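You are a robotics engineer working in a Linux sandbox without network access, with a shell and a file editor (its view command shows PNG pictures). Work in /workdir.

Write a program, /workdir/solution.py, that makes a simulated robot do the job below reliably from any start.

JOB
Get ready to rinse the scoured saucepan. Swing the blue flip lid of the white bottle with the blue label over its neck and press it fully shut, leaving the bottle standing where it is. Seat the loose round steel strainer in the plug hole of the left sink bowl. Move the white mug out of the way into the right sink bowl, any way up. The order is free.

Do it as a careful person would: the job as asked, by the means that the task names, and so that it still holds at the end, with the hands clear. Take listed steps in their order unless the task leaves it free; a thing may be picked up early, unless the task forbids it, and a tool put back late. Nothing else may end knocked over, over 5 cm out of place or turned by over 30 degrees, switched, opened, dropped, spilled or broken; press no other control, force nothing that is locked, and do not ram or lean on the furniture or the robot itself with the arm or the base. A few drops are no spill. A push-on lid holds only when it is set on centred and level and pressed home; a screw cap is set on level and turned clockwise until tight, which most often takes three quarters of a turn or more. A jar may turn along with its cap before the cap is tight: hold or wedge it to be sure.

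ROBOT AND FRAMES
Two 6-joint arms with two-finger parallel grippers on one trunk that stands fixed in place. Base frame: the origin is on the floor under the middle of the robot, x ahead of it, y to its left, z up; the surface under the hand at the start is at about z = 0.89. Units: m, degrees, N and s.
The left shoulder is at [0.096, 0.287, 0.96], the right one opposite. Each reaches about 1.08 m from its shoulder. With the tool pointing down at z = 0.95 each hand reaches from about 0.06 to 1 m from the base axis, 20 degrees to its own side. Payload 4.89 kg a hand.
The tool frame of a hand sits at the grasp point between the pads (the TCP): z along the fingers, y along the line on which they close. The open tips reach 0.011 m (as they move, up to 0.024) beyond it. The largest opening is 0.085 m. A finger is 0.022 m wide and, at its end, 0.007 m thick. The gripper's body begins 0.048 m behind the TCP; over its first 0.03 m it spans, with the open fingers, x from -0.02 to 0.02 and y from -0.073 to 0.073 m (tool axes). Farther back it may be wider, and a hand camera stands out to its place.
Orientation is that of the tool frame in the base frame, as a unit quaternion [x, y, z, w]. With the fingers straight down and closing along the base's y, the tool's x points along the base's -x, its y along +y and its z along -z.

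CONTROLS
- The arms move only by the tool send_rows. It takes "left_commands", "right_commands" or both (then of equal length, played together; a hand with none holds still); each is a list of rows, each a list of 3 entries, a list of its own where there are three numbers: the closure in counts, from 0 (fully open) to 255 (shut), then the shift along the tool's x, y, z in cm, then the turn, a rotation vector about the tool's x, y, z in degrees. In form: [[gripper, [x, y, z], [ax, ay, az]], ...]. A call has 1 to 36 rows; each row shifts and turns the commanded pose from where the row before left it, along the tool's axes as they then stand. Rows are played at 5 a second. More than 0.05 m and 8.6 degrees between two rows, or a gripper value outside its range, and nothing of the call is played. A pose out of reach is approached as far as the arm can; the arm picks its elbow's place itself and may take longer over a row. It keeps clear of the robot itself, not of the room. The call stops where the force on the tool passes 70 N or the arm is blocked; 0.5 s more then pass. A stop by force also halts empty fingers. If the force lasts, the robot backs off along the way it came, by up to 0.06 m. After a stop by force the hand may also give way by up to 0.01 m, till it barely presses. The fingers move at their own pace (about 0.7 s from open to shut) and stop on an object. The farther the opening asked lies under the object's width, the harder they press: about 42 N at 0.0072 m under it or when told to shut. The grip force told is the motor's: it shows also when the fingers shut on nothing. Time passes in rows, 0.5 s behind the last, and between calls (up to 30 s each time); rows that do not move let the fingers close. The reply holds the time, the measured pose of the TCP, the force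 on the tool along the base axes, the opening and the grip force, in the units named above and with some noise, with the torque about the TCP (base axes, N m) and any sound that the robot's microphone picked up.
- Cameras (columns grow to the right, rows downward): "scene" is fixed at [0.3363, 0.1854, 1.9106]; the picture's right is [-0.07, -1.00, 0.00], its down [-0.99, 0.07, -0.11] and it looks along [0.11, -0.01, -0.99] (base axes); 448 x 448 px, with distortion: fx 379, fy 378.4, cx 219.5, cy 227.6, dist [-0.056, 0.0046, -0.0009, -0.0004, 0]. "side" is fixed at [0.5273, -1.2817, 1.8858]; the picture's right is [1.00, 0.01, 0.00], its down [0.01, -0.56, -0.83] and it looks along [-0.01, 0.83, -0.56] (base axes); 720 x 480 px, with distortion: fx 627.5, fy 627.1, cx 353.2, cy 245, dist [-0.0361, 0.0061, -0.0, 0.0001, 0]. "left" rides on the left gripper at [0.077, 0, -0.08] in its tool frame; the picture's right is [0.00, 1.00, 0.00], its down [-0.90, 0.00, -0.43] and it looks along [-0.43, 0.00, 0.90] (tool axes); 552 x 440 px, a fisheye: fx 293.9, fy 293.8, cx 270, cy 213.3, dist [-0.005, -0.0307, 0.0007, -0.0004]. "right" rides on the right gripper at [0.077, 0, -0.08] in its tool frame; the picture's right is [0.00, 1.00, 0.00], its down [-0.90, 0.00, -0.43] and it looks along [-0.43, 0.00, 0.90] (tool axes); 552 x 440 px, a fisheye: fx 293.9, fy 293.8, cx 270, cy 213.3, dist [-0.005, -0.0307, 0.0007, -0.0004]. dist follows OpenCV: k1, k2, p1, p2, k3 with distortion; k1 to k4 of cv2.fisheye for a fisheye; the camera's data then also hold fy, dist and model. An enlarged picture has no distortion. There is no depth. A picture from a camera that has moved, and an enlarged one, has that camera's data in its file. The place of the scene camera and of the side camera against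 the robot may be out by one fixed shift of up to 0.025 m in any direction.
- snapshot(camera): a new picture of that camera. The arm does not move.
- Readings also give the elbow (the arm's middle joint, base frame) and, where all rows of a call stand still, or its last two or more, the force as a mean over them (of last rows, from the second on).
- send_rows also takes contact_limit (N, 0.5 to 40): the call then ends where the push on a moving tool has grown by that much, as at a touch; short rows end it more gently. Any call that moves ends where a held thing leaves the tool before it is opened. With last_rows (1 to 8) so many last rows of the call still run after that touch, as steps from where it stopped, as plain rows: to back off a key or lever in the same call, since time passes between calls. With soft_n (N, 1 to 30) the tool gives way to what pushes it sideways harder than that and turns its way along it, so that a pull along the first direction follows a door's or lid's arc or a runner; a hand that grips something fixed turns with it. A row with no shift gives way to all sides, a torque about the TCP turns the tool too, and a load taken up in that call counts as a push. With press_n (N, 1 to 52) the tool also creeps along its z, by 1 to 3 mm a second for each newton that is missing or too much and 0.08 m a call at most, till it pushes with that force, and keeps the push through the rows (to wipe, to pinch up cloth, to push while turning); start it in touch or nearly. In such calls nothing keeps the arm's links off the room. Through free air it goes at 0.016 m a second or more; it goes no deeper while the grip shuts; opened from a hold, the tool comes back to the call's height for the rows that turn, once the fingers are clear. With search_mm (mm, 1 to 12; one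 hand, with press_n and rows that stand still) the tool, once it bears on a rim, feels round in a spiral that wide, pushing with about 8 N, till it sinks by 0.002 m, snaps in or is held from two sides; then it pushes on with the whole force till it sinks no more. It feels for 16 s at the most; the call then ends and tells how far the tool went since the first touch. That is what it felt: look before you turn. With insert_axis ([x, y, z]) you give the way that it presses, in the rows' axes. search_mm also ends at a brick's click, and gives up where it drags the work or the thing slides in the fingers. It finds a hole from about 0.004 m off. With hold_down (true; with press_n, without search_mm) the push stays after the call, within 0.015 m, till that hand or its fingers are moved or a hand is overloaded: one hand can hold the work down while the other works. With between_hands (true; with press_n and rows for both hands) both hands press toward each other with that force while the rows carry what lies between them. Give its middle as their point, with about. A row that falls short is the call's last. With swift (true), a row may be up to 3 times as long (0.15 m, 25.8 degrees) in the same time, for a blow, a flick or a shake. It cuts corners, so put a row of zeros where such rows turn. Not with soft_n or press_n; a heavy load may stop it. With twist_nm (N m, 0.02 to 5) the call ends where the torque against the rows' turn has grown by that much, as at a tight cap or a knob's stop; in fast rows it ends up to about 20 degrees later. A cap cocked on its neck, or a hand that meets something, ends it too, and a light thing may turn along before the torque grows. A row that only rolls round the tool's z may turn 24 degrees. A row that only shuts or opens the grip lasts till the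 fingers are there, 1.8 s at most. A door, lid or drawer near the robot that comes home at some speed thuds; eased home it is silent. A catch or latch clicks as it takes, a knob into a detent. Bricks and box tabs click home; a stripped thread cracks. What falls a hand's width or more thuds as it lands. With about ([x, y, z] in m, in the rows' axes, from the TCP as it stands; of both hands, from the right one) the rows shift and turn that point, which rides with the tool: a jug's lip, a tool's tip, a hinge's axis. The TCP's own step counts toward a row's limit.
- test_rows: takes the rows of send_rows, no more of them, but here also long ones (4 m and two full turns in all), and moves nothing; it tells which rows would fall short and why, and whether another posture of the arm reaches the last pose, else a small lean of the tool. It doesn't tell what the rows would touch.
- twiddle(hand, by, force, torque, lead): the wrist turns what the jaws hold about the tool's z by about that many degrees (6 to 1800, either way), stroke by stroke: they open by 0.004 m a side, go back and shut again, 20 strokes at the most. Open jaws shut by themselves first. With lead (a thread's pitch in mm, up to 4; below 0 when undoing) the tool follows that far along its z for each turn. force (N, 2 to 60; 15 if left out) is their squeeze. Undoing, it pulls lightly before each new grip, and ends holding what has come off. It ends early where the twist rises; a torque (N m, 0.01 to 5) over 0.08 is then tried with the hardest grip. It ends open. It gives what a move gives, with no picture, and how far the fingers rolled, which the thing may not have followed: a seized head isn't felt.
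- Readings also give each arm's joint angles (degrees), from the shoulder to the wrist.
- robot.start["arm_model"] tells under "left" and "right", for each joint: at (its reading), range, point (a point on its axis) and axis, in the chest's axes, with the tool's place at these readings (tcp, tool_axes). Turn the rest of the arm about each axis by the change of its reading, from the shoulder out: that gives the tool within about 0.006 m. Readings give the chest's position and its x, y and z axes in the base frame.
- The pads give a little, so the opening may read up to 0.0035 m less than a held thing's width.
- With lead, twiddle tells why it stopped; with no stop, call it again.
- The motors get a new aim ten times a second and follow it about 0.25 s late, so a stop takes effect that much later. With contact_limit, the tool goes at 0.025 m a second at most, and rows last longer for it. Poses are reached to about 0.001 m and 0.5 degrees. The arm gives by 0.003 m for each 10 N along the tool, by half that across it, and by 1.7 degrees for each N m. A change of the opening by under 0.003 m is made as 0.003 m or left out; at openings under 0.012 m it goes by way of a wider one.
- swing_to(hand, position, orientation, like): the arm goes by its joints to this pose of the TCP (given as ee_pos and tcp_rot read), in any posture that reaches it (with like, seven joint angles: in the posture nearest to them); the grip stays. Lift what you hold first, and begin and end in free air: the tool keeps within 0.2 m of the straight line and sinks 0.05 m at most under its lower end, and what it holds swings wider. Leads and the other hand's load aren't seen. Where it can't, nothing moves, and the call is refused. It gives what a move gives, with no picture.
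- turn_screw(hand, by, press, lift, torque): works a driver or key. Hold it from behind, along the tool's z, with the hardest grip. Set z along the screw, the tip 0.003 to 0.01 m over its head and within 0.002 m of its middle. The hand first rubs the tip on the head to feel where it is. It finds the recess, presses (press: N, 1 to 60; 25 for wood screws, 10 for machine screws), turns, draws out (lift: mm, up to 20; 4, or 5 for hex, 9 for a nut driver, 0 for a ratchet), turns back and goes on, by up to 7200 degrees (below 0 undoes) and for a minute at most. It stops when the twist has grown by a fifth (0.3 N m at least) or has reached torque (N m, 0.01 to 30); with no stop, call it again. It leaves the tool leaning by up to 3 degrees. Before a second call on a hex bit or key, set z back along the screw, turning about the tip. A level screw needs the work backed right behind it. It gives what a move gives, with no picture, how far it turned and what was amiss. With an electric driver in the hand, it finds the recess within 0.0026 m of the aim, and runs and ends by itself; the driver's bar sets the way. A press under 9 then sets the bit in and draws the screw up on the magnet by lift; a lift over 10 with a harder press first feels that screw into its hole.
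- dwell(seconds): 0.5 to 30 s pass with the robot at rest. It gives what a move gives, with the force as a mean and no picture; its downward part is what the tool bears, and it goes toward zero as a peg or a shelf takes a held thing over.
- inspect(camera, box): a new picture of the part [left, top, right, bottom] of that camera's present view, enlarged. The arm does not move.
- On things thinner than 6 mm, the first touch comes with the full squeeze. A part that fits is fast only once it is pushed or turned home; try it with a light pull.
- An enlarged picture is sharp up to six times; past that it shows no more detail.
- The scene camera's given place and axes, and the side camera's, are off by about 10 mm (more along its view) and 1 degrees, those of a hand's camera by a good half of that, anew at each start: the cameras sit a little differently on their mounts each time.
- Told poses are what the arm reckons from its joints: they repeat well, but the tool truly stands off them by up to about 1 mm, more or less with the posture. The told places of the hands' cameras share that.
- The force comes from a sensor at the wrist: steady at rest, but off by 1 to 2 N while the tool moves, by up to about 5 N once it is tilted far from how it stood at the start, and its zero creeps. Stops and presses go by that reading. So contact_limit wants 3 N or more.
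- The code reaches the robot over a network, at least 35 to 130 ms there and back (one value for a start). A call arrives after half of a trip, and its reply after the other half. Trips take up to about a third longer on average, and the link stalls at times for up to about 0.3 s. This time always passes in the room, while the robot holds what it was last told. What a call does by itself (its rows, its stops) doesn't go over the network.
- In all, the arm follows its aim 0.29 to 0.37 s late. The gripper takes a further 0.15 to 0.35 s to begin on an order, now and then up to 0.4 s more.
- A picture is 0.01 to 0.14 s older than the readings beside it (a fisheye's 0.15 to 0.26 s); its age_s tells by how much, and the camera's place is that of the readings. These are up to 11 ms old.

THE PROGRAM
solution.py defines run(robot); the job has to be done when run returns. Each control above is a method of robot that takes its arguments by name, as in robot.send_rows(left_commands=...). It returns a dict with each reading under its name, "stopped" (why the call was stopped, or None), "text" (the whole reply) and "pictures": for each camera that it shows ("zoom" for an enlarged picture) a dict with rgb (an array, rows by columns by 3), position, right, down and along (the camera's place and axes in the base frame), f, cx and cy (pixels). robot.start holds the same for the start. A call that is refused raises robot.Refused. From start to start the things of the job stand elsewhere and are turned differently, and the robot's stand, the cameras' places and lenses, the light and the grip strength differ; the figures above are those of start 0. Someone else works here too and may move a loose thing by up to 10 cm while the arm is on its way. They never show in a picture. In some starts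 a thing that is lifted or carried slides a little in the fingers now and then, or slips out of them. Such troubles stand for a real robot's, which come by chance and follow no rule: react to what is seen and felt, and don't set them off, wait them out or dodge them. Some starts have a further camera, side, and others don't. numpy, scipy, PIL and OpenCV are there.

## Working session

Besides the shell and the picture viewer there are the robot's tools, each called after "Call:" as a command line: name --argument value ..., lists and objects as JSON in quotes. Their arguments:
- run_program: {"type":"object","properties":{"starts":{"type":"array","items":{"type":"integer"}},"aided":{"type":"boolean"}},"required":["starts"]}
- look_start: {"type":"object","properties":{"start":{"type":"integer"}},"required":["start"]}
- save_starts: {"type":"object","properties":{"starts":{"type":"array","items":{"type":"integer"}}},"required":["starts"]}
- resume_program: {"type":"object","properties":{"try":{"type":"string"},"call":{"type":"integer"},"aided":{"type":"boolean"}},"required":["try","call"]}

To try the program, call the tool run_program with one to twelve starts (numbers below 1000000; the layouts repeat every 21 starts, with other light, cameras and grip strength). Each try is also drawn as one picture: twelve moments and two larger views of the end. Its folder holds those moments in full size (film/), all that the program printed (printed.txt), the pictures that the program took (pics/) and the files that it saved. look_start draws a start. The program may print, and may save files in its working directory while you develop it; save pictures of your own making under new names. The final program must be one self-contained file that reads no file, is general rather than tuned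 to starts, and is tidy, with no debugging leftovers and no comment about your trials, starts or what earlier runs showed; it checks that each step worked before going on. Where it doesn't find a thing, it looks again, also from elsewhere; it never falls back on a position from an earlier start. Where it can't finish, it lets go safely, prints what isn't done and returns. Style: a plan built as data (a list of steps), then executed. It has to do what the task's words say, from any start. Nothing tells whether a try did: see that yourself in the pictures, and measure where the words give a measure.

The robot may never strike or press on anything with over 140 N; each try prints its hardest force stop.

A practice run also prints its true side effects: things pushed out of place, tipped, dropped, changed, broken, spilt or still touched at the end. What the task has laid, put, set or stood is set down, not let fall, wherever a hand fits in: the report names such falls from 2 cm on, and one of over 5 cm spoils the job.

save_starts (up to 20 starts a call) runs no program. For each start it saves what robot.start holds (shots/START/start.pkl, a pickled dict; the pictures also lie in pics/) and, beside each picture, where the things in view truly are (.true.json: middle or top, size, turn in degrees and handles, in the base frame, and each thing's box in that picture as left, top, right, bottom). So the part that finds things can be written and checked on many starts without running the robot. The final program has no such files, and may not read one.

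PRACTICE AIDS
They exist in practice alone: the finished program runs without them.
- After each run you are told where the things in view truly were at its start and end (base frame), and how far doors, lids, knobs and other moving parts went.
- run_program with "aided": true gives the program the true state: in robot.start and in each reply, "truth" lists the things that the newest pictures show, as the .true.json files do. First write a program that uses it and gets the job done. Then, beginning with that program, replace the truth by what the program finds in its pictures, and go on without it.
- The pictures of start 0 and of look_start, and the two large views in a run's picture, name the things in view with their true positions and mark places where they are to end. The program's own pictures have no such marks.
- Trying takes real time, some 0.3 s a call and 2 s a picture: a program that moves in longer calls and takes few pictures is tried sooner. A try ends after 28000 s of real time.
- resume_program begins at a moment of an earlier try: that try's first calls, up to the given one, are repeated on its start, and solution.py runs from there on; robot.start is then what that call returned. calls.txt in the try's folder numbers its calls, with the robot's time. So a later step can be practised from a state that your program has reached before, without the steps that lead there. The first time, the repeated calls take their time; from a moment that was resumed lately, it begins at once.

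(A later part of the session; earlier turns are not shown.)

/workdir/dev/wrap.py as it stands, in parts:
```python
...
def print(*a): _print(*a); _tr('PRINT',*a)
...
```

```bash
cd /workdir; cat dev/src/50_job.py
```

```text
# ---------------------------------------------------------------- the job

Load = namedtuple("Load", "points release way_back")
MUG_PARTS = ["mug", "mug handle"]


class Job:
    def __init__(self, robot):
        self.arm, self.spare_arm = Arm(robot, "left"), Arm(robot, "right")
        self.camera = Camera(self.arm)
        self.sink = None
        self.cap = None
        self.pans = []
        self.load = None
        self.way_up = []
        self.setbacks = 0

    # -------- getting about

    def body(self):
        hand = hand_points(max(self.arm.opening, self.arm.reading("grip_width")))
        return hand if self.load is None else np.vstack([hand, self.load.points])

    def routes(self, goal):
        """Ways from the present pose to a goal that touch nothing, the best first."""
        start, body, found = self.arm.pose, self.body(), []
        for height in (max(start[2], goal[2]), max(start[2], goal[2], TRAVEL_Z)):
            ends = [at_height(start, height), at_height(goal, height)]
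            front = [np.r_[self.sink.place(np.minimum(self.sink.local(end[:3]), [-0.13, 0, height])), end[3:]]
                     for end in ends]
            for route in ([*ends, goal], [ends[0], *front, ends[1], goal]):
                gaps = self.sink.clearance(sampled([start, *route], 0.01, 5), body)
                if gaps.min() > min(0.003, gaps[0] - 0.002):
                    found.append((round(min(gaps.min(), 0.015), 3), route))
        return [route for _, route in sorted(found, key=lambda entry: -entry[0])]

    def try_travel(self, goal):
        for route in self.routes(goal):
            if self.arm.reaches(*route):
                self.arm.go(*route, step=0.03 if self.load is None else 0.015)
                return True
        return False

    def travel(self, goal):
        if not self.try_travel(goal):
            raise Setback("there is no clear way for the hand")

    def reachable(self, poses, merits, count=1):
        """The best of the poses that the arm can come down to."""
        found = []
        for pose in poses[np.argsort(-merits)[:min(30, np.isfinite(merits).sum())]]:
            if self.arm.reaches(at_height(pose, TRAVEL_Z), pose):
                found.append(pose)
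                if len(found) == count:
                    break
        if not found:
            raise Setback("the hand does not fit in there")
        return found

    def merits(self, poses, body, enough, without=(), rises=(0,)):
        """Clearance, as far as it matters; minus infinity where the hand does not fit or the wrist can't turn so."""
        gaps = np.min([self.sink.clearance(poses + rise * RISE, body, without) for rise in rises], axis=0)
        usable = (gaps > 0) & (poses[:, 3] >= YAW_RANGE[0]) & (poses[:, 3] <= YAW_RANGE[1])
        return np.where(usable, np.minimum(gaps, enough), -np.inf)

    def take(self, parts, width, release, top):
        """Shut the jaws on a thing of about this width and lift it to a height."""
        felt, pose = self.arm.jaws(0), self.arm.pose
        if abs(felt - width) > 0.004:
            self.arm.jaws(release)
            raise Setback(f"the jaws missed the {parts[0]}")
        points = self.sink.in_tool(parts, pose)
        self.sink.forget(parts)
        self.way_up, _ = self.sink.way_out(pose, np.vstack([self.body(), points]), top)
        self.load = Load(points, release, [*self.way_up[::-1], pose - 0.005 * RISE])
        self.climb()
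        self.check_hold()

    def holding(self):
        return self.load is not None and self.arm.reading("grip_width") > 0.45 * self.load.release

    def check_hold(self):
        if not self.holding():
            raise Setback("the thing left the fingers")

    def let_go(self):
        self.arm.jaws(self.load.release)
        self.load = None

    def climb(self):
        """Leave a low place by the way that was planned for it."""
        way, self.way_up = [pose for pose in self.way_up if pose[2] > self.arm.pose[2]], []
        if way:
            try:
                self.arm.go(*way, step=0.01)
            except Setback:
                self.way_up = way
                raise

    def recover(self):
        """After a setback: put back what is still held, or else set it straight down, and come out into the open."""
        self.setbacks += 1
        self.arm.send([self.arm.row()] * 4)
        if self.holding():
            self.climb()
            way_back = self.load.way_back
            if not self.try_travel(way_back[0]):
                way_back = [self.arm.pose, at_height(self.arm.pose, FLOOR_Z)]
            self.way_up = way_back[::-1]
            self.arm.feel(*way_back[1:], step=0.003)
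            self.let_go()
        self.load = None
        self.climb()

    # -------- looking

    def elsewhere(self):
        """A shift of the camera's stations that is different after each setback."""
        return 0.025 * heading(137.5 * self.setbacks) * min(self.setbacks, 1)

    def views(self, stations, target=None, radius=None, channel=brightness):
        """Pictures from those of the stations (place, yaw) that the hand can get to."""
        views = []
        for place, yaw in stations:
            if any(self.try_travel(self.camera.station(place + way * self.elsewhere(), yaw)) for way in (1, -1)):
                if self.arm.pose[2] > TRAVEL_Z - 0.015:
                    self.arm.jaws(WIDEST)
                views.append(self.camera.view(target, radius, channel))
        if len(views) < min(2, len(stations)):
            raise Setback("the camera could not be brought to look")
        return views

    def stations(self, local):
        return [(self.sink.place(place), self.sink.turn + yaw) for *place, yaw in local]

    def look_over(self, area, channel=brightness):
        stations = self.stations((x, y, TRAVEL_Z, yaw) for x, y, yaw in area.stations)
        if area is COUNTER or channel is blueness:
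            return self.views(stations, channel=channel)
        return self.views(stations, self.sink.place((*area.middle, area.ground + 0.05)), 0.19)

    def spots(self, area, z, step=0.005):
        xs, ys = (around(middle, half, step) for middle, half in zip(area.middle, area.half))
        return self.sink.place(lattice(xs, ys, z))

    def confirm(self, thing, pose):
        """A last look from close by; gives the small level shift from where the thing was thought to be."""
        view = self.camera.view(pose[:3], thing.extent, thing.channel)
        guesses = lattice(around(pose[0], 0.012, 0.002), around(pose[1], 0.012, 0.002), *pose[2:])
        seen, mark = fit(thing.outline, [view], guesses, 0.001 * (np.arange(len(pose)) < 2), 0.002)
        if mark < 0.8 * thing.likely or np.linalg.norm(seen - pose) > 0.005:
            raise Setback(f"the {thing.name} is not where it was")
        return (seen - pose)[:3]

    def close_in(self, thing, pose, goal, run_up, beyond=0.0):
        """Stop short of a goal to look, then feel on along the fingers to it and down beyond it; true if they touch."""
        poised = shifted(goal, -run_up * tool_axes(goal)[:, 2])
        way = [poised, *self.sink.way_out(poised, self.body(), COUNTER_Z + 0.06)[0]]
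        self.travel(way[-1])
        self.way_up = [self.arm.pose]
        self.arm.go(way[-2] + 0.005 * RISE, step=0.02)
        *way, goal = shifted([*way, goal], self.confirm(thing, pose))
        self.way_up = way
        return self.arm.feel(*way[-2::-1], goal, goal - beyond * RISE, step=0.003)

    # -------- finding the sink

    def make_room(self):
        pose = self.spare_arm.pose
        self.spare_arm.go(np.r_[min(pose[0], 0.4), pose[1], SPARE_ARM_REST[2:]], SPARE_ARM_REST)

    def sight_hole(self, view, guess):
        guesses = lattice(around(guess[0], 0.04, 0.003), around(guess[1], 0.04, 0.003), FLOOR_Z)
        hole, mark = fit(hole_outline, [view], guesses, [0.002, 0.002, 0.005], 0.004, 0.0006)
        if mark < 0.5:
            raise Setback("the right plug hole is not to be seen")
        return view, (hole - view.position) @ view.axes

    def survey(self):
        """Find the sink by its plug holes, and calibrate the camera on the right one from high up and from close by."""
        self.camera.correction = np.zeros(8)
        self.arm.go(at_height(self.arm.pose, OVERVIEW[2]), OVERVIEW + np.r_[2 * self.elsewhere(), 0, 0, 0])
        self.arm.jaws(WIDEST)
        view = self.camera.view()
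        ahead = lattice(around(0.57, 0.2, 0.005), around(-0.1, 0.2, 0.005), FLOOR_Z)
        hole, mark = fit(hole_outline, [view], ahead, [0.003, 0.003, 0.005])
        if mark < 0.65:
            raise Setback("the sink is not to be seen")
        hole = view.position + (hole - view.position) * (FLOOR_Z - view.position[2]) / (hole[2] - view.position[2])
        self.sink, sightings = Sink(hole), []
        high = [((-0.08, 0.2, 0.37), -90), ((-0.18, 0, 0.34), -50), ((-0.02, -0.02, 0.37), 110)]
        low = [((0.015, -0.06, 0.09), 110), ((-0.1, -0.02, 0.09), 25), ((-0.05, 0.07, 0.09), -60)]
        for stations in (high, low):
            radius = 0.1 if stations is high else 0.065
            views = self.views([(hole + offset, yaw) for offset, yaw in stations], hole, radius)
            sightings += [self.sight_hole(view, hole) for view in views]
            hole = self.camera.calibrate(sightings, hole)
            self.sink.anchor(hole, hole + HOLE_SPACING * heading(self.sink.turn + 90))
            if stations is high:
                self.study_left_bowl()
                self.spot_cap()

    def study_left_bowl(self):
        """Measure the left plug hole, the saucepan and the glass; gives the pictures."""
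        views = self.look_over(LEFT_BOWL)
        guesses = self.sink.right_hole + HOLE_SPACING * heading(around(90, 12, 0.2))
        hole, hole_mark = fit(hole_outline, views, guesses, [0.002, 0.002, 0], 0.004)
        spots = self.spots(LEFT_BOWL, FLOOR_Z)
        pan, pan_mark = fit(pan_outline, views, spots, [0.003, 0.003, 0])
        pan, handle_mark = fit(pan_handle_outline, views, lattice(*pan[:2], np.arange(0, 360, 1.5)), [0, 0, 1])
        glass, glass_mark = fit(glass_outline, views, spots, [0.003, 0.003, 0])
        if hole_mark > 0.4 and abs(np.linalg.norm(hole - self.sink.right_hole) - HOLE_SPACING) < 0.005:
            self.sink.anchor(self.sink.right_hole, hole)
            self.sink.left_hole_seen = True
        if min(pan_mark, handle_mark) > 0.25:
            self.sink.solids["pan"] = pan_solid(pan)
            self.pans.append(pan)
        if glass_mark > 0.25:
            self.sink.solids["glass"] = [post(glass, GLASS_TOP_Z, 0.027), post(glass, GLASS_TOP_Z - 0.045, 0.0295)]
        if not {"pan", "glass"} <= set(self.sink.solids):
            raise Setback("the saucepan and the glass are not to be made out")
        return views

    # -------- the flip lid

    def spot_cap(self):
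        """Roughly, where the blue cap is and how its lid stands."""
        views = self.look_over(RIGHT_BOWL, blueness)
        spots = self.spots(RIGHT_BOWL, CAP_TOP_Z, 0.004)
        core = spots[:, None] + 0.015 * spokes(UP, 8) - CAP_HEIGHT / 2 * UP
        blue = sum(np.nan_to_num(view.shades(core)).clip(0, 15).mean(1) for view in views)
        guesses = np.vstack([lattice(*spot, np.arange(0, 360, 15), np.arange(0, 151, 15))
                             for spot in spots[np.argsort(-blue)[:25]]])
        cap, mark = fit(flip_cap_outline, views, guesses, [0.002, 0.002, 0.002, 6, 6], fine=0.002)
        if mark < CAP.likely:
            raise Setback("the bottle's cap is not to be seen")
        self.sink.solids["bottle"] = bottle_solid(cap)
        self.cap = cap

    def find_cap(self):
        """Measure the cap from both ends of its hinge and from the front; search for it if it is no longer there."""
        for searched in (False, True):
            if searched:
                self.spot_cap()
            cap = self.cap
            yaws = sorted((cap[3] + turn + 180) % 360 - 180 for turn in (-90, 0, 90))
            yaws = yaws[::-1] if self.arm.pose[3] > yaws[1] else yaws
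            stations = [(np.r_[cap[:2], TRAVEL_Z] - 0.13 * heading(yaw), yaw) for yaw in yaws]
            views = self.views(stations, (cap[:3] + lid_centre(cap)) / 2, CAP.extent, blueness)
            guesses = lattice(around(cap[0], 0.004, 0.002), around(cap[1], 0.004, 0.002), CAP_TOP_Z,
                              around(cap[3], 8, 8), np.arange(0, 151, 5))
            cap, mark = fit(flip_cap_outline, views, guesses, [0.001, 0.001, 0.001, 3, 3], 0.003)
            if mark > CAP.plain:
                self.sink.solids["bottle"] = bottle_solid(cap)
                self.cap = cap
                return cap
        raise Setback("the bottle's cap is not to be made out")

    def lid_is_shut(self):
        return self.find_cap()[4] < 3

    def shut_lid(self):
        """With the fingers together, lead the lid round its hinge from behind, then press on it till it clicks."""
        cap = self.find_cap()
        hinge, back = lid_axes(cap)[0], heading(cap[3])
        angles = np.arange(155 - max(cap[4], 0), 156, 4)
        standoff = np.column_stack([np.full(len(angles), 0.007), 0.012 * np.maximum(angles / 90 - 2, -1)])
        arc = LID_REACH * heading(angles)[:, :2] + standoff
        behind, over = arc[0] + [0.013, 0], [-0.024, 0.018]
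        track = np.array([[behind[0], 0.07], behind, *arc, over] if cap[4] > 15 else [[over[0], 0.07], over])
        tips = hinge + track[:, :1] * back + track[:, 1:] * UP
        sides = (np.tile(turning(cap[3] + side) @ FINGERS_DOWN, (len(tips), 1, 1)) for side in (90, -90))
        strokes = np.array([tool_pose(tips, axes, fingertip_reach(0) * UP) for axes in sides])
        bottle = self.sink.solids.pop("bottle")
        merits = np.array([self.merits(stroke, hand_points(0), 0.01).min() for stroke in strokes])
        self.sink.solids["bottle"] = bottle
        if not np.isfinite(merits).any():
            raise Setback("the hand does not fit behind the lid")
        stroke = strokes[np.argmax(merits)]
        self.arm.jaws(0)
        self.travel(stroke[0])
        self.confirm(CAP, cap)
        self.way_up = [at_height(stroke[0], TRAVEL_Z)]
        if self.arm.feel(stroke[1], step=0.005):
            raise Setback("something is in the way behind the lid")
        self.confirm(CAP, cap)
        self.way_up = []
        self.arm.go(*stroke[1:], step=0.004)
        try:
            if not self.arm.feel(stroke[-1] - 0.016 * RISE, step=0.001):
                raise Setback("the lid is not under the fingers")
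            clicked = any(self.arm.press(force) for force in (10, 20, 30, 40, 50))
        finally:
            self.arm.back_off(0.06)
        self.sink.solids["bottle"] = bottle_solid(np.r_[cap[:4], 0])
        if not clicked and cap[4] >= 3:
            raise Setback("the lid did not click")

    # -------- loose things

    def search(self, thing, areas, height):
        """Look over the areas in turn for a thing that stands level, then in the same pictures for one that is tipped.
< truncated lines 303-308 >
...)]) for axis in axes])

        freedom, looks = np.array([0.004, 0.004, 0.006, 0.1, 0.1, 0.1]), []
        for area in areas:
            views = self.study_left_bowl() if area is LEFT_BOWL else self.look_over(area)
            pose, mark = fit(thing.outline, views, rests(area, [UP], 0.005), [0.003, 0.003, 0, 0, 0, 0])
            if mark > thing.plain:
                leaning, leaning_mark = fit(thing.outline, views, np.tile(pose, (30, 1)), freedom)
                return leaning if leaning_mark > mark + 0.1 else pose, views
            looks.append((area, views))
        axes = [heading(angle)[:2] @ [UP, out] for angle, count in ((0, 1), (25, 8), (50, 15), (70, 18), (90, 19))
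                for out in spokes(UP, count) if angle < thing.steepest]
        finds = [(*fit(thing.outline, views, rests(area, axes, 0.008), freedom, 0.007, keep=60), views)
                 for area, views in looks]
        for pose, mark, views in sorted(finds, key=lambda find: -find[1]):
            if mark > thing.likely and tilt(pose[3:6]) < thing.steepest:
                over = np.clip(self.sink.local(pose[:3]), [-0.16, -0.5, TRAVEL_Z], [0.04, -0.03, TRAVEL_Z])
                stations = self.stations((*(over - 0.07 * heading(yaw)), yaw) for yaw in (-100, -20, 60))
                closer = self.views(stations, pose[:3], 0.11)
                pose, _ = fit(thing.outline, views + closer, np.tile(pose, (10, 1)), freedom / 3, 0.003)
                if score(thing.outline, pose[None], closer, 0.001)[0] > thing.likely:
                    return pose, views + closer
        raise Setback(f"the {thing.name} is not to be seen")

    # -------- the mug

    def find_mug(self, areas):
        self.sink.forget(MUG_PARTS)
        mug, views = self.search(MUG, areas, mug_rest_height)
        axis = unit(mug[3:6])
        guesses = np.array([np.r_[mug[:3], way * axis, out] for way in (1, -1) for out in spokes(axis, 240)])
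        marks = score(mug_handle_outline, guesses, views, 0.002)
        self.sink.solids["mug"] = mug_solid(mug)
        self.sink.solids["mug handle"] = mug_handle_solid(guesses[marks.argmax()]) if marks.max() > 0.22 else []
        return mug

    def in_right_bowl(self, mug):
        return self.sink.inside(RIGHT_BOWL, mug[:3]) > MUG_RADIUS and mug[2] < FLOOR_Z + 0.06

    def mug_is_moved(self):
        return self.in_right_bowl(self.find_mug([RIGHT_BOWL]))

    def mug_pinch(self, mug, grips, steepest):
        """The grip and the tool pose with most room at the mug, the earlier grips preferred; Nones if none fits."""
        axis, options = unit(mug[3:6]), []
        for rank, grip in enumerate(grips):
            hand = hand_points(grip.opening)
            along = np.zeros(1) if grip.endwise else np.linspace(-0.028, 0.028, 6)
            across = axis[None] if grip.endwise else spokes(axis, 48)[:24]
            poses = pinches(mug[:3] + along[:, None] * axis, across, grip.depth * UP, steepest)
            poses = poses[self.merits(poses, hand[hand[:, 2] < 0], 0.002) > 0.0015]
            fingers = tool_axes(poses)[..., 2]
            room = np.minimum(*(self.merits(shifted(poses, -back * fingers), hand, 0.008, ["mug"], rises=(0, 0.02))
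                                for back in (0, MUG_RUN_UP)))
            off_centre = np.abs((poses[:, :3] + grip.depth * fingers - mug[:3]) @ axis)
            cost = 0.002 * rank + 0.15 * off_centre + 1.5e-4 * lean(poses) + 1e-5 * np.abs(poses[:, 3])
            options.append((grip, poses, room - cost))
        grip, poses, merits = max(options, key=lambda option: option[2].max(initial=-np.inf))
        return (grip, self.reachable(poses, merits)[0]) if np.isfinite(merits).any() else (None, None)

    def free_mug(self, mug):
        """Set the fingertips on a mug that the jaws can't get round, and slide it to where there is room."""
        grips = [Grip(gap, gap, fingertip_reach(gap) + np.sqrt(MUG_RADIUS ** 2 - gap ** 2 / 4), False)
                 for gap in (0.045, 0.02, 0)]
        grip, touch = self.mug_pinch(mug, grips, 26)
        if grip is None:
            raise Setback("the hand does not get at the mug")
        hand = hand_points(grip.opening)
        upper = self.sink.in_tool(MUG_PARTS, touch)
        upper = upper[(upper @ tool_axes(touch).T)[:, 2] + touch[2] > mug[2] - 0.015]
        slides = shifted(touch, spokes(UP, 24)[:, None] * np.arange(0, 0.07, 0.005)[:, None])
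        room = self.sink.clearance(slides, upper, MUG_PARTS)
        passable = (room > min(room[0, 0], 0) - 0.002) & (self.sink.clearance(slides, hand, MUG_PARTS) > 0)
        room = np.where(np.logical_and.accumulate(passable, axis=1), room, -np.inf)
        goal = slides.reshape(-1, 6)[room.argmax()]

        self.arm.jaws(grip.opening)
        if not self.close_in(MUG, mug, touch, 0.015, beyond=0.008):
            raise Setback("the mug is not under the fingers")
        self.way_up = []
        self.sink.forget(MUG_PARTS)
        try:
            self.arm.press(5)
            self.arm.press(5, self.arm.pose + goal - touch)
        finally:
            self.arm.back_off(0.05)

    def mug_berth(self, mug, grasp, body):
        """The tool pose that sets the held mug on the right bowl's floor, clear of the bottle and the plug hole."""
        lowest = surface(mug_solid(mug))[:, 2].min()
        spots = self.spots(RIGHT_BOWL, FLOOR_Z + mug[2] - lowest, 0.015)
        from_hole = np.linalg.norm((spots - self.sink.right_hole)[:, :2], axis=1)
        spots = spots[(self.sink.inside(RIGHT_BOWL, spots) > 0.075) & (from_hole > 0.095)]
        in_tool = (mug[:3] - grasp[:3]) @ tool_axes(grasp)
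        berths = np.vstack([tool_pose(spot, turning(around(0, 150, 30)) @ tool_axes(grasp), in_tool) for spot in spots])
        merits = self.merits(berths, body, 0.025, MUG_PARTS, rises=(0.025, 0.09, 0.165))
        merits = np.minimum(merits, self.merits(berths, hand_points(WIDEST), 0.015) + 0.01)
        effort = 0.02 * np.linalg.norm(berths[:, :3] - grasp[:3], axis=1) + 4e-5 * np.abs(berths[:, 3] - grasp[3])
        return self.reachable(berths, merits - effort)[0]

    def move_mug(self):
        mug = self.find_mug([LEFT_BOWL, RIGHT_BOWL, DIVIDER])
        if self.in_right_bowl(mug):
            return
        grip, grasp = self.mug_pinch(mug, MUG_GRIPS, 42)
        if grip is None:
            self.free_mug(mug)
            raise Setback("the mug had to be slid free first")
        body = np.vstack([hand_points(grip.opening), self.sink.in_tool(MUG_PARTS, grasp)])
        berth = self.mug_berth(mug, grasp, body)
        carry_z = berth[2] + RIM_Z - FLOOR_Z + 0.045

        self.arm.jaws(grip.opening)
        if self.close_in(MUG, mug, grasp, MUG_RUN_UP) and self.arm.pose[2] > grasp[2] + 0.005:
            raise Setback("something is in the way of the mug")
        self.take(MUG_PARTS, grip.width, grip.opening, carry_z)

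        self.travel(at_height(berth, carry_z))
        self.way_up = [self.arm.pose]
        self.arm.go(berth + 0.055 * RISE, step=0.012)
        self.check_hold()
        if not self.arm.feel(berth - 0.02 * RISE):
            raise Setback("the mug did not meet the bowl's floor")
        self.let_go()
        self.arm.back_off(0.03)
        self.climb()

    # -------- the strainer

    def seat(self):
        return np.r_[self.sink.left_hole + (STRAINER_HEIGHT - HOLE_DEPTH) * UP, UP]

    def strainer_at_hole(self):
        """A close look at a strainer that lies in the left plug hole or on its edge."""
        seat = self.seat()
        views = self.views(self.stations(SEAT_STATIONS), seat[:3], STRAINER.extent)
        guesses = lattice(*(around(v, 0.012, 0.003) for v in seat[:2]), around(seat[2] + 0.003, 0.003, 0.003),
                          around(0, 0.2, 0.2), around(0, 0.2, 0.2), 1)
        strainer, mark = fit(strainer_outline, views, guesses, [0.001, 0.001, 0.002, 0.06, 0.06, 0], 0.0025, 0.0006)
        if mark < STRAINER.likely:
            raise Setback("the strainer is not in the plug hole")
        return strainer

    def sunk(self, strainer):
        """Whether the whole rim is down in the plug hole."""
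        return surface(strainer_solid(strainer))[:, 2].max() < FLOOR_Z + 0.0025

    def strainer_is_seated(self):
        return self.sunk(self.strainer_at_hole())

    def find_strainer(self):
        self.sink.forget(["strainer"])
        strainer, _ = self.search(STRAINER, [LEFT_BOWL, COUNTER, DIVIDER, RIGHT_BOWL], strainer_rest_height)
        if np.linalg.norm((strainer - self.seat())[:2]) < 0.015:
            strainer = self.strainer_at_hole()
        self.sink.solids["strainer"] = strainer_solid(strainer)
        return strainer

    def nudge_pan(self, contact, shift):
        """Slide the saucepan a little with the closed fingertips, which bear on it at the point of contact."""
        tips = np.array([contact - 0.019 * unit(shift), contact - 0.011 * unit(shift) + shift])
        axes = tool_axes(lattice(0, 0, 0, azimuth(shift) + np.array([0, 180]), around(0, 10, 10), around(0, 10, 10)))
        poses = tool_pose(tips[0], axes, fingertip_reach(0) * UP)
        merits = self.merits(poses, hand_points(0), 0.006, rises=(0, 0.03, 0.06, 0.1))
        start = self.reachable(poses, merits - 1e-4 * lean(poses))[0]
        self.arm.jaws(0)
        way, _ = self.sink.way_out(start, self.body(), COUNTER_Z + 0.06)
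        self.travel(way[-1])
        self.way_up = way
        if not self.arm.feel(*way[-2::-1], start, step=0.005):
            self.arm.feel(shifted(start, tips[1] - tips[0]), force=12)
            self.arm.go(start, step=0.005)
        self.climb()

    def uncover_hole(self):
        """If the saucepan or its handle has been shoved over the left plug hole, push it back; true if it had been."""
        first, pan = self.pans[0], self.pans[-1]
        centre = np.r_[pan[:2], FLOOR_Z]
        to_hole = self.sink.left_hole - centre
        overlap = PAN_LIP_RADIUS + STRAINER_RADIUS - np.linalg.norm(to_hole)
        aside = heading(pan[2] + 90) * -np.sign(heading(first[2] + 90) @ to_hole)
        overhang = STRAINER_RADIUS + to_hole @ aside
        if overlap > 0.001:
            self.nudge_pan(centre + PAN_RADIUS * unit(to_hole) + 0.06 * UP, -(overlap + 0.006) * unit(to_hole))
        elif overhang > 0.003 and to_hole @ heading(pan[2]) > 0:
            flank = centre + 0.16 * heading(pan[2]) - 0.0105 * aside + 0.015 * UP
            self.nudge_pan(flank, 1.25 * (overhang + 0.008) * aside)
        else:
            return False
        return True

    def plan_seating(self):
        """The tool pose that holds the strainer in its seat with most room round the hand, and the way out of it."""
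        seat, hand = self.seat(), hand_points(KNOB_RELEASE)
        upright = np.r_[seat[:3], 0, 0, 0]
        alone = surface(strainer_solid(np.r_[0, 0, 0, -UP]))
        aside = self.sink.way_out(upright, alone, RIM_Z, ["strainer"])[0][-2] - upright
        aside[4:] = -WRIST_LEVER * aside[:2]
        options = lattice(0, 0, 0, np.arange(*YAW_RANGE, 10), around(0, 18, 4.5), around(0, 18, 4.5))
        for _ in range(3):
            poses = tool_pose(seat[:3], tool_axes(options[lean(options) < 19]), KNOB_IN_TOOL)
            merits = np.min([self.merits(poses + step, hand[hand[:, 2] < -0.01], 0.012, ["strainer"])
                             for step in (0, 0.015 * RISE, aside)], axis=0) - 1e-4 * lean(poses)
            options = np.repeat(poses[np.argsort(-merits)[:10]], 25, axis=0)
            options[:, 3:] += np.random.default_rng(0).normal(size=(len(options), 3)) * [3, 1.5, 1.5]
        plans = []
        for pose in self.reachable(poses, merits, 4):
            rim = (surface(strainer_solid(seat)) - pose[:3]) @ tool_axes(pose)
            plans.append((pose, *self.sink.way_out(pose, np.vstack([hand, rim]), COUNTER_Z + 0.06, ["strainer"])))
        pose, way, gap = max(plans, key=lambda plan: plan[2])
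        if gap < 0:
            raise Setback("the left plug hole is covered")
        return pose, way

    def strainer_grasp(self, strainer, seated):
        """The clearest grasp on the knob that has the strainer about level when the hand is at the plug hole."""
        axes = tool_axes(lattice(0, 0, 0, around(seated[3], 180, 20), around(0, 36, 9), around(0, 36, 9)))
        axes = np.concatenate([axes, tipping(strainer[3:6]) @ turning(around(0, 180, 15)) @ tool_axes(seated)])
        held = unit(strainer[3:6]) @ axes
        askew = tilt(held @ tool_axes(seated).T)
        usable = (tilt(-held) < 22) & (askew < 20)
        grasps = tool_pose(strainer[:3], axes[usable], KNOB_IN_TOOL)
        merits = self.merits(grasps, hand_points(KNOB_OPENING), 0.006, ["strainer"], rises=(0, 0.03))
        return self.reachable(grasps, merits - 2e-4 * askew[usable] - 1e-5 * np.abs(grasps[:, 3] - seated[3]))[0]

    def strainer_in_hand(self):
        """How the strainer sits in the fingers now."""
        pose = self.arm.pose
        knob = pose[:3] + tool_axes(pose) @ KNOB_IN_TOOL
        guesses = lattice(*(around(v, 0.005, 0.0025) for v in knob), around(0, 0.3, 0.15), around(0, 0.3, 0.15), 1)
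        view = self.camera.view(knob, STRAINER.extent)
        strainer, mark = fit(strainer_outline, [view], guesses, [0.001, 0.001, 0.001, 0.05, 0.05, 0], 0.002, 0.0006)
        self.check_hold()
        return strainer if mark > STRAINER.likely else np.r_[knob, UP]

    def seat_strainer(self):
        """Take the strainer by its knob with the hand leaning as it must at the plug hole, and lower it in."""
        strainer = self.find_strainer()
        if not self.sink.left_hole_seen:
            raise Setback("the left plug hole is not to be seen")
        if self.sunk(strainer) and self.sink.inside(LEFT_BOWL, strainer[:3]) > 0:
            return
        if self.uncover_hole():
            raise Setback("the saucepan had to be pushed back first")
        seated, way_in = self.plan_seating()
        grasp = self.strainer_grasp(strainer, seated)

        self.arm.jaws(KNOB_OPENING)
        if not self.close_in(STRAINER, strainer, grasp, 0, beyond=0.009) or self.arm.pose[2] > grasp[2] + 0.005:
            raise Setback("the fingers did not get down beside the strainer's knob")
        self.take(["strainer"], KNOB_WIDTH, KNOB_RELEASE, way_in[-1][2])

        self.travel(way_in[-1])
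        self.way_up = way_in
        blocked = self.arm.feel(way_in[-2], step=0.005)
        held = self.strainer_in_hand()
        middle = (held[:3] - 0.006 * unit(held[3:6]) - self.arm.pose[:3]) @ tool_axes(self.arm.pose)
        shift = at_height(tool_pose(self.seat()[:3], tool_axes(seated), middle) - seated, 0)
        if not blocked:
            self.arm.feel(*(pose + shift for pose in [*way_in[-3::-1], seated - 0.008 * RISE]))
        if np.linalg.norm((self.arm.pose - seated - shift)[:2]) > 0.003:
            raise Setback("something is in the way of the plug hole")
        self.let_go()
        self.climb()

    def withdraw(self):
        self.travel(OVERVIEW)
```

```bash
cd /workdir; ls runs/024_start1005; ls runs/024_start1005/pics | wc -l; cut -c1-170 runs/024_start1005/calls.txt | grep -v -E "test_rows|dwell" | sed -n 38,110p
```

```text
calls.txt
film
film.png
pics
printed.txt
solution.py
130
72 102.9 s inspect
73 111.4 s send_rows
74 112.3 s send_rows
75 115.5 s send_rows
76 117.1 s send_rows
77 118.8 s send_rows
78 120.6 s send_rows
79 122.2 s send_rows
81 124.1 s send_rows
82 126.3 s send_rows
84 127.5 s inspect
86 131.4 s send_rows
88 132.6 s inspect
90 136.6 s send_rows
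92 137.8 s inspect
94 144.4 s send_rows
96 145.7 s inspect
98 149.0 s send_rows
100 150.2 s inspect
102 153.7 s send_rows
104 154.9 s inspect
107 162.1 s send_rows
109 168.1 s send_rows
110 169.4 s send_rows
112 170.6 s inspect
113 177.6 s send_rows
114 179.3 s send_rows
115 184.6 s send_rows
117 187.4 s send_rows
118 189.0 s send_rows
120 192.5 s send_rows
121 194.7 s send_rows
123 195.9 s inspect
125 199.2 s send_rows
127 200.4 s inspect
129 203.9 s send_rows
131 205.1 s inspect
134 212.4 s send_rows
136 218.7 s send_rows
137 220.3 s send_rows
139 221.5 s inspect
140 228.4 s send_rows
141 230.2 s send_rows
142 232.4 s send_rows
143 233.9 s send_rows
144 238.1 s send_rows
146 241.2 s send_rows
147 243.0 s send_rows
149 244.2 s inspect
151 247.5 s send_rows
153 248.7 s inspect
155 252.3 s send_rows
157 253.5 s inspect
160 260.8 s send_rows
162 267.1 s send_rows
163 268.4 s send_rows
165 269.7 s inspect
166 271.4 s send_rows
167 273.4 s send_rows
169 276.5 s send_rows
170 278.2 s send_rows
172 279.4 s inspect
174 282.8 s send_rows
176 284.0 s inspect
178 287.5 s send_rows
180 288.7 s inspect
183 295.7 s send_rows
185 301.8 s send_rows
186 303.4 s send_rows
188 304.6 s inspect
189 311.7 s send_rows
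190 314.1 s send_rows
191 316.3 s send_rows
```

```bash
cd /workdir; cat dev/src/00_head.py dev/src/60_plan.py; cat dev/wrap.py; cat dev/mk.sh
```

```text
"""Get the sink ready: shut the bottle's flip lid, move the mug to the right bowl, seat the strainer in the left one.

The left hand does all the work. It finds things by matching their outlines to the edges in several pictures of its
camera, which it first calibrates on a plug hole, and picks grasps and paths by their clearance from what it has found.

Lengths are in metres and angles in degrees. A tool pose is [x, y, z, yaw, lean_x, lean_y]: fingers down, turned by
yaw, with the wrist leaning toward (lean_x, lean_y). A round thing's pose is its centre followed by its axis.
"""
from collections import namedtuple
from functools import cached_property

import cv2
import numpy as np
from scipy.optimize import least_squares
from scipy.spatial.transform import Rotation

UP = np.array([0.0, 0.0, 1.0])
RISE = np.array([0.0, 0.0, 1.0, 0.0, 0.0, 0.0])
FINGERS_DOWN = np.diag([-1.0, 1.0, -1.0])
WIDEST = 0.085
YAW_RANGE = (-150, 125)
WRIST_LEVER = 265  # degrees of lean for each metre that the fingers step aside under a wrist that stays put
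TRAVEL_Z = 1.12
SPARE_ARM_REST = np.array([0.33, -0.50, 1.15, 0, 0, 0])
OVERVIEW = np.array([0.45, 0.15, 1.15, 0, 0, 0])
ATTEMPTS = 7

# The sink unit, in its own frame: from the left plug hole, x to the back and y to the left; z is the base's.
FLOOR_Z, RIM_Z, COUNTER_Z = 0.773, 0.895, 0.900
HOLE_RADIUS, HOLE_SPACING, HOLE_DEPTH = 0.0412, 0.496, 0.024
BOWL_HALF, BOWL_CORNER, BOWL_FILLET = np.array([0.1565, 0.171]), 0.09, 0.02
SIDE_WALL_Y = 0.215
TAP = [((0.149, -0.254, 0.89), (0.149, -0.254, 1.0), 0.026), ((0.149, -0.254, 0.92), (0.020, -0.062, 1.054), 0.012),
       ((0.018, -0.058, 1.008), (0.018, -0.058, 1.056), 0.014), ((0.149, -0.254, 0.99), (0.081, -0.325, 1.01), 0.011)]

# Where to look for things: the middle and half size, the height of the ground, and camera stations (x, y, yaw).
Area = namedtuple("Area", "middle half ground stations")
LEFT_BOWL = Area((0.0075, -0.064), (0.125, 0.14), FLOOR_Z,
                 ((-0.084, -0.15, 20), (-0.114, 0.03, -45), (0.02, 0.03, -120)))
RIGHT_BOWL = Area((0.0075, -0.436), (0.125, 0.14), FLOOR_Z,
                  ((-0.11, -0.34, -40), (-0.12, -0.48, 10), (0.03, -0.54, 100)))
COUNTER = Area((-0.22, -0.08), (0.075, 0.26), COUNTER_Z, ((-0.22, 0.01, -80), (-0.17, -0.2, 100)))
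DIVIDER = Area((-0.03, -0.25), (0.12, 0.045), RIM_Z, ((-0.09, -0.15, -70), (-0.06, -0.35, 80)))
SEAT_STATIONS = ((-0.11, -0.04, 0.94, 20), (-0.11, 0.05, 0.94, -40), (0.02, 0.03, TRAVEL_Z, -120))

# Sizes of the things.
CAP_RADIUS, CAP_HEIGHT, CAP_TOP_Z = 0.0198, 0.013, FLOOR_Z + 0.205
LID_THICKNESS, LID_REACH, HINGE_RISE = 0.009, 0.0424, 0.002
MUG_RADIUS, MUG_HEIGHT, MUG_BOW_RADIUS = 0.0338, 0.081, 0.0053
MUG_BOW = ((0.036, 0.0275), (0.0505, 0.0098), (0.0612, -0.01), (0.0618, -0.018), (0.058, -0.0268), (0.036, -0.0272))
STRAINER_RADIUS, STRAINER_HEIGHT = 0.038, 0.0205
PAN_RADIUS, PAN_LIP_RADIUS, PAN_TOP_Z, GLASS_TOP_Z = 0.080, 0.0855, FLOOR_Z + 0.089, FLOOR_Z + 0.112

# How they are held.
Grip = namedtuple("Grip", "width opening depth endwise")  # depth: how far the mug's axis is beyond the grasp point
MUG_GRIPS = [Grip(2 * MUG_RADIUS, 2 * MUG_RADIUS + 0.011, 0, False), Grip(MUG_HEIGHT, WIDEST, 0.014, True),
             Grip(2 * MUG_RADIUS, 2 * MUG_RADIUS + 0.007, 0.008, False), Grip(MUG_HEIGHT, WIDEST, 0.028, True)]
MUG_RUN_UP = 0.04
KNOB_IN_TOOL, KNOB_WIDTH, KNOB_OPENING, KNOB_RELEASE = np.array([0.0, 0.0, 0.0145]), 0.0125, 0.021, 0.0185


class Setback(Exception):
    """Something did not go as expected; the step starts over with a new look."""


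# ---------------------------------------------------------------- geometry

def unit(vectors):
    return vectors / (np.linalg.norm(vectors, axis=-1, keepdims=True) + 1e-12)


def heading(degrees):
    """Level unit vectors at these azimuths."""
    angle = np.radians(degrees)
    return np.stack([np.cos(angle), np.sin(angle), np.zeros_like(angle)], -1)


def azimuth(vectors):
    return np.degrees(np.arctan2(vectors[..., 1], vectors[..., 0]))


def tilt(vectors):
    return np.degrees(np.arccos(np.clip(unit(vectors)[..., 2], -1, 1)))


def around(middle, half, step):
    return middle + step * np.arange(-round(half / step), round(half / step) + 1)


def lattice(*values):
    """Every combination of the values, one to a row."""
    return np.stack(np.meshgrid(*values, indexing="ij"), -1).reshape(-1, len(values)).astype(float)


def spokes(axes, count):
    """Unit vectors all round each axis."""
    first = unit(np.cross(axes, [0.36, 0.48, 0.8]))[..., None, :]
    circle = heading(np.arange(count) * 360 / count)
    return first * circle[:, :1] + np.cross(axes[..., None, :], first) * circle[:, 1:2]


def tipping(axes):
    """The shortest turns that take the vertical to these axes."""
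    return Rotation.from_rotvec(unit(np.cross(UP, axes)) * tilt(axes)[..., None], degrees=True).as_matrix()


def turning(yaw):
    return Rotation.from_rotvec(np.asarray(yaw)[..., None] * UP, degrees=True).as_matrix()


def tool_axes(poses):
    leaning = Rotation.from_rotvec(poses[..., 4:6] @ [[0, 1, 0], [-1, 0, 0]], degrees=True).as_matrix()
    return leaning @ turning(poses[..., 3]) @ FINGERS_DOWN


def tool_pose(point, axes, in_tool=(0, 0, 0)):
    """The poses with these axes that bring a point of the tool to a point in space."""
    wrist = -axes[..., 2]
    yaw = azimuth(np.einsum("...ji,...j", tipping(wrist), -axes[..., 0]))
    return np.concatenate([point - axes @ in_tool, yaw[..., None], unit(wrist[..., :2]) * tilt(wrist)[..., None]], -1)


def pinches(points, across, in_tool, steepest):
    """Tool poses from above, at several pitches, that close along each of the directions at each of the points."""
    across = np.vstack([across, -across])
    down = unit(across * across[:, 2:] - UP)
    pitched = [Rotation.from_rotvec(across * pitch, degrees=True).apply(down) for pitch in around(0, steepest, 8)]
    axes = np.concatenate([np.stack([np.cross(across, fingers), across, fingers], -1) for fingers in pitched])
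    return np.vstack([tool_pose(point, axes[tilt(-axes[..., 2]) < steepest], in_tool) for point in points])


def shifted(poses, shift):
    return np.asarray(poses) + shift @ np.eye(3, 6)


def lean(poses):
    return np.linalg.norm(poses[..., 4:6], axis=-1)


def at_height(pose, z):
    return pose + (z - pose[..., 2:3]) * RISE


def sampled(waypoints, step, turn):
    """Poses along the waypoints, at most a step and a turn apart."""
    poses = [waypoints[0]]
    for start, end in zip(waypoints, waypoints[1:]):
        change = end - start
        count = max(np.linalg.norm(change[:3]) / step, (abs(change[3]) + np.linalg.norm(change[4:])) / turn)
        poses += list(np.linspace(start, end, int(count) + 2)[1:])
    return np.array(poses)


# ---------------------------------------------------------------- the plan

Step = namedtuple("Step", "name act check essential", defaults=(None, False))

PLAN = [
    Step("move the right arm aside", Job.make_room, essential=True),
    Step("find the sink", Job.survey, essential=True),
    Step("shut the bottle's flip lid", Job.shut_lid, Job.lid_is_shut),
    Step("move the mug into the right bowl", Job.move_mug, Job.mug_is_moved),
    Step("see that the bottle still stands", Job.find_cap),
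    Step("seat the strainer in the left plug hole", Job.seat_strainer, Job.strainer_is_seated),
    Step("take the hand clear", Job.withdraw),
]


def attempt(robot, job, step):
    """Carry a step out till its check holds; true if it does."""
    for _ in range(ATTEMPTS):
        try:
            step.act(job)
            if step.check is None or step.check(job):
                return True
            raise Setback("its check does not hold")
        except (Setback, robot.Refused) as trouble:
            print(f"{step.name}: {trouble}")
        for _ in range(3):
            try:
                job.recover()
                break
            except (Setback, robot.Refused) as trouble:
                print(f"backing out: {trouble}")
    return False


def run(robot):
    job, undone = Job(robot), []
    for index, step in enumerate(PLAN):
        if not attempt(robot, job, step):
            undone += PLAN[index:] if step.essential else [step]
            if step.essential:
                break
    print("Not done: " + "; ".join(step.name for step in undone) if undone else "All done.")


# ---- development wrapper
import pickle as _pk, time as _t, sys as _sys
np.set_printoptions(precision=4,suppress=True,linewidth=200)
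_LOG=[]; _OUT=open('trace.txt','w'); _print=print; _T0=_t.time(); _NOW=[0]
def _tr(*a): _print(_NOW[0],*a,file=_OUT,flush=True)
def print(*a): _print(*a); _tr('PRINT',*a)
_fit=fit
def fit(shape,views,*a,**k):
    t=_t.time(); p,m=_fit(shape,views,*a,**k); _tr('fit',_sys._getframe(1).f_code.co_name,shape.__name__,[v.n for v in views],p,round(m,2),'%.1fs'%(_t.time()-t)); return p,m
_vi=View.__init__
def _vinit(s,picture,tool,correction,channel=brightness):
    _vi(s,picture,tool,correction,channel); s.n=len(_LOG); _LOG.append(dict(tag=channel.__name__[:2],cam='',pic=picture,tool=tool,corr=correction.copy(),truth=dict(_Spy.truth)))
View.__init__=_vinit
def _spy(cls,name,show=lambda s,r:r):
    f=getattr(cls,name)
    def g(s,*a,**k):
        t=_t.time(); r=f(s,*a,**k); _tr(name,show(s,r),'%.1fs'%(_t.time()-t)); return r
    setattr(cls,name,g)
_spy(Camera,'calibrate',lambda s,r:(r,s.correction[:3]*1000,np.degrees(s.correction[3:])))
_spy(Sink,'way_out',lambda s,r:(r[0][0],r[0][-1]-r[0][0],round(float(r[1]),4)))
_spy(Job,'reachable',lambda s,r:r[0])
class _Spy:
    truth={}; seen={}
    def __init__(s,r): s.r=r; s.start=r.start; s.Refused=r.Refused
    def __getattr__(s,n):
        def f(**k):
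            r=getattr(s.r,n)(**k); out=[]; _NOW[0]=r.get('time',_NOW[0])
            for t in r.get('truth',[]):
                _Spy.truth[t['name']]=t
                if t['name'] in('cream cleaner','mug','sink strainer','saucepan','drinking glass','cream cleaner flip lid'):
                    cur=np.r_[t['centre'],t.get('yaw',t.get('now'))/1000,t.get('tilt',0)/1000]
                    if np.abs(cur-s.seen.get(t['name'],cur)).max()>0.0015: out.append(f"{t['name'][-8:]} {t['centre']} y{cur[3]*1000:.0f} t{cur[4]*1000:.0f}")
                    if out or t['name'] not in s.seen: s.seen[t['name']]=cur
            ex={a:b for a,b in r.items() if not a.startswith(('left','right','chest','hardest','every','stopped')) and a not in('text','pictures','truth','time','stopped')}
            if n=='send_rows' and (out or r['stopped'] or ex or len(k)>1): _tr('   ',np.array(r['left_ee_pos']),'w',r['left_grip_width'],r['left_contact_force'],{a:b for a,b in k.items() if 'comm' not in a} or '',('TOUCH' if 'as was asked' in str(r['stopped']) else (r['stopped'] or '')[:70]),ex or '',*out)
            elif out: _tr('   ',n,*out)
            return r
        return f
_run=run
def run(robot):
    try: _run(_Spy(robot))
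    finally: _pk.dump(_LOG,open('log.pkl','wb')); _tr('real',_t.time()-_T0,'cpu',_t.process_time())
#!/bin/bash
cd /workdir; cat dev/src/*.py > dev/sol.py; cat dev/sol.py "$@" > solution.py; python3 -m py_compile solution.py && wc -l dev/sol.py; rm -rf __pycache__
```

```bash
cd /workdir; cat > solution.py <<'E'
def run(robot):
    s=robot.start
    print({k:s[k] for k in s if k.startswith('left') or k in('stopped','time')})
    r=robot.dwell(seconds=1.0)
    print({k:r[k] for k in r if k.startswith('left') or k in('stopped','time')})
    r=robot.snapshot(camera='left')
    for t in r.get('truth',[]):
        if t['name']=='mug': print(t)
E
```

```text
(no output)
```

Call:
resume_program --try "024_start1005" --call 142 --aided true

```text
start 1005: the program ran to its end; ended at 234 s after 2 calls; force stops 0; side effects: none; picture: runs/025_start1005/film.png
truly, at the start (base frame, m): cream cleaner flip lid middle [0.623, 0.07, 0.995], turned to 120.0 degrees (shut 0.0, open 150.0); sink strainer middle [0.275, 0.368, 0.91], turned -90.0 degrees; mug middle [0.46, 0.308, 0.813], turned 102.0 degrees; right sink bowl top [0.544, -0.001, 0.773], turned -90.0 degrees; tap spout middle [0.641, 0.244, 0.954], turned to 0.0 degrees (shut 0.0, open 113.0); tap lever middle [0.671, 0.17, 0.988], turned to -0.0 degrees (shut 0.0, open 24.0); cream cleaner middle [0.59, 0.07, 0.876], turned -90.0 degrees; sponge middle [0.45, -0.295, 0.916]
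truly, at the end (base frame, m): cream cleaner flip lid middle [0.59, 0.07, 0.983], turned to -0.0 degrees (shut 0.0, open 150.0); sink strainer middle [0.275, 0.368, 0.91], turned -90.0 degrees; mug middle [0.457, 0.359, 0.814], turned -57.0 degrees; right sink bowl top [0.544, -0.001, 0.773], turned -90.0 degrees; saucepan middle [0.539, 0.374, 0.818], turned 135.0 degrees; drinking glass middle [0.615, 0.469, 0.829], turned -90.0 degrees; tap spout middle [0.641, 0.244, 0.954], turned to 0.0 degrees (shut 0.0, open 113.0); sponge middle [0.45, -0.295, 0.916]; tap heat control middle [0.683, 0.181, 0.963], turned to 45.0 degrees (shut 45.0, open -45.0); cream cleaner middle [0.59, 0.07, 0.876], turned -90.0 degrees; tap lever middle [0.671, 0.17, 0.988], turned to -0.0 degrees (shut 0.0, open 24.0); steel scourer middle [0.563, -0.294, 0.915]; dish rack middle [0.678, -0.59, 0.966], turned -90.0 degrees; left sink cupboard door middle [0.292, 0.412, 0.434], turned to 0.0 degrees (shut 0.0, open 80.0); washing-up liquid middle [0.665, -0.295, 1.012], turned -15.0 degrees; drip tray middle [0.678, -0.59, 0.906], turned -90.0 degrees
truly, parts that move: cream cleaner flip lid turns from 0 (shut) to 150 (open) degrees: 120 at the start, -0 to 120 on the way, -0 at the end; tap spout turns from 0 (shut) to 113 (open) degrees: 0 at the start, 0 to 0 on the way, 0 at the end; tap lever turns from 0 (shut) to 24 (open) degrees: -0 at the start, -0 to -0 on the way, -0 at the end; tap heat control turns from 45 (shut) to -45 (open) degrees: 45 at the start, 45 to 45 on the way, 45 at the end; soap pump slides from 0 (shut) to 13 (open) mm: -0 at the start, -0 to -0 on the way, -0 at the end; left sink cupboard door turns from 0 (shut) to 80 (open) degrees: 0 at the start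, 0 to 0 on the way, 0 at the end
{'stopped': None, 'time': 232.4, 'left_ee_pos': [0.4471, 0.3732, 0.8203], 'left_tcp_rot': [0.06, 0.998, 0.0, 0.003], 'left_contact_force': [0.6, -0.9, 0.4], 'left_mean force': [0.54, -0.71, 0.33], 'left_ft_torque': [0.11, 0.08, -0.01], 'left_grip_width': 0.0792, 'left_finger_force': 0.0, 'left_joint angles': [-13.3, 5.5, 0.0, 139.6, 145.3, 89.9, -20.1], 'left_elbow': [0.1011, 0.4221, 1.383], "left joints allow a turn about the tool's z of": [150.0, -190.0]}
{'stopped': None, 'time': 234.0, 'left_ee_pos': [0.4471, 0.3732, 0.8204], 'left_tcp_rot': [0.059, 0.998, 0.0, 0.003], 'left_contact_force': [0.4, -0.8, 0.0], 'left_mean force': [0.49, -0.74, 0.24], 'left_ft_torque': [0.1, 0.04, 0.0], 'left_grip_width': 0.0792, 'left_finger_force': 0.0, 'left_joint angles': [-13.3, 5.4, 0.0, 139.6, 145.3, 89.9, -20.1], 'left_elbow': [0.1011, 0.4221, 1.383]}
{'name': 'mug', 'centre': [0.457, 0.359, 0.814], 'size': [0.104, 0.069, 0.081], 'yaw': -57.0, 'tilt': 0, 'foot_top_z': [0.773, 0.854], 'handles': [[0.481, 0.321, 0.828]]}
```

Call:
resume_program --try "024_start1005" --call 141 --aided true

```text
start 1005: the program ran to its end; ended at 232 s after 2 calls; force stops 0; side effects: white mug is still touched; picture: runs/026_start1005/film.png
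truly, at the start (base frame, m): cream cleaner flip lid middle [0.623, 0.07, 0.995], turned to 120.0 degrees (shut 0.0, open 150.0); sink strainer middle [0.275, 0.368, 0.91], turned -90.0 degrees; mug middle [0.46, 0.308, 0.813], turned 102.0 degrees; right sink bowl top [0.544, -0.001, 0.773], turned -90.0 degrees; tap spout middle [0.641, 0.244, 0.954], turned to 0.0 degrees (shut 0.0, open 113.0); tap lever middle [0.671, 0.17, 0.988], turned to -0.0 degrees (shut 0.0, open 24.0); cream cleaner middle [0.59, 0.07, 0.876], turned -90.0 degrees; sponge middle [0.45, -0.295, 0.916]
truly, at the end (base frame, m): cream cleaner flip lid middle [0.59, 0.07, 0.983], turned to -0.0 degrees (shut 0.0, open 150.0); sink strainer middle [0.275, 0.368, 0.91], turned -90.0 degrees; mug middle [0.457, 0.359, 0.814], turned -57.0 degrees; right sink bowl top [0.544, -0.001, 0.773], turned -90.0 degrees; saucepan middle [0.539, 0.374, 0.818], turned 135.0 degrees; drinking glass middle [0.615, 0.469, 0.829], turned -90.0 degrees; tap spout middle [0.641, 0.244, 0.954], turned to 0.0 degrees (shut 0.0, open 113.0); sponge middle [0.45, -0.295, 0.916]; tap heat control middle [0.683, 0.181, 0.963], turned to 45.0 degrees (shut 45.0, open -45.0); cream cleaner middle [0.59, 0.07, 0.876], turned -90.0 degrees; tap lever middle [0.671, 0.17, 0.988], turned to -0.0 degrees (shut 0.0, open 24.0); steel scourer middle [0.563, -0.294, 0.915]; dish rack middle [0.678, -0.59, 0.966], turned -90.0 degrees; left sink cupboard door middle [0.292, 0.412, 0.434], turned to 0.0 degrees (shut 0.0, open 80.0); washing-up liquid middle [0.665, -0.295, 1.012], turned -15.0 degrees; drip tray middle [0.678, -0.59, 0.906], turned -90.0 degrees
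truly, parts that move: cream cleaner flip lid turns from 0 (shut) to 150 (open) degrees: 120 at the start, -0 to 120 on the way, -0 at the end; tap spout turns from 0 (shut) to 113 (open) degrees: 0 at the start, 0 to 0 on the way, 0 at the end; tap lever turns from 0 (shut) to 24 (open) degrees: -0 at the start, -0 to -0 on the way, -0 at the end; tap heat control turns from 45 (shut) to -45 (open) degrees: 45 at the start, 45 to 45 on the way, 45 at the end; soap pump slides from 0 (shut) to 13 (open) mm: -0 at the start, -0 to -0 on the way, -0 at the end; left sink cupboard door turns from 0 (shut) to 80 (open) degrees: 0 at the start, 0 to 0 on the way, 0 at the end
{'stopped': None, 'time': 230.2, 'left_ee_pos': [0.447, 0.3733, 0.8203], 'left_tcp_rot': [0.06, 0.998, 0.0, 0.003], 'left_contact_force': [-0.1, -0.2, 3.8], 'left_mean force': [-0.92, -0.89, 4.2], 'left_ft_torque': [0.04, 0.06, 0.0], 'left_grip_width': 0.0733, 'left_finger_force': 31.3, 'left_joint angles': [-13.3, 5.4, 0.0, 139.7, 145.4, 89.8, -20.2], 'left_elbow': [0.1011, 0.4221, 1.383], "left joints allow a turn about the tool's z of": [150.0, -190.0]}
{'stopped': None, 'time': 231.8, 'left_ee_pos': [0.4473, 0.3732, 0.8203], 'left_tcp_rot': [0.059, 0.998, 0.0, 0.004], 'left_contact_force': [0.0, 0.0, 6.6], 'left_mean force': [-0.98, -0.55, 6.16], 'left_ft_torque': [-0.1, 0.08, 0.0], 'left_grip_width': 0.0733, 'left_finger_force': 31.1, 'left_joint angles': [-13.3, 5.5, 0.0, 139.6, 145.4, 89.8, -20.1], 'left_elbow': [0.101, 0.4228, 1.3832]}
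{'name': 'mug', 'centre': [0.457, 0.359, 0.814], 'size': [0.104, 0.069, 0.081], 'yaw': -57.0, 'tilt': 0, 'foot_top_z': [0.773, 0.854], 'handles': [[0.482, 0.321, 0.828]]}
```

```bash
cd /workdir; ls runs/026_start1005/pics; cat runs/*/trace.txt | grep -oE " w 0\.0(6|7)[0-9]+" | awk '{printf "%.3f\n",$2}' | sort | uniq -c
```

```text
174_left.json
174_left.png
     88 0.068
     85 0.069
     12 0.070
      1 0.071
      1 0.078
     65 0.079
```

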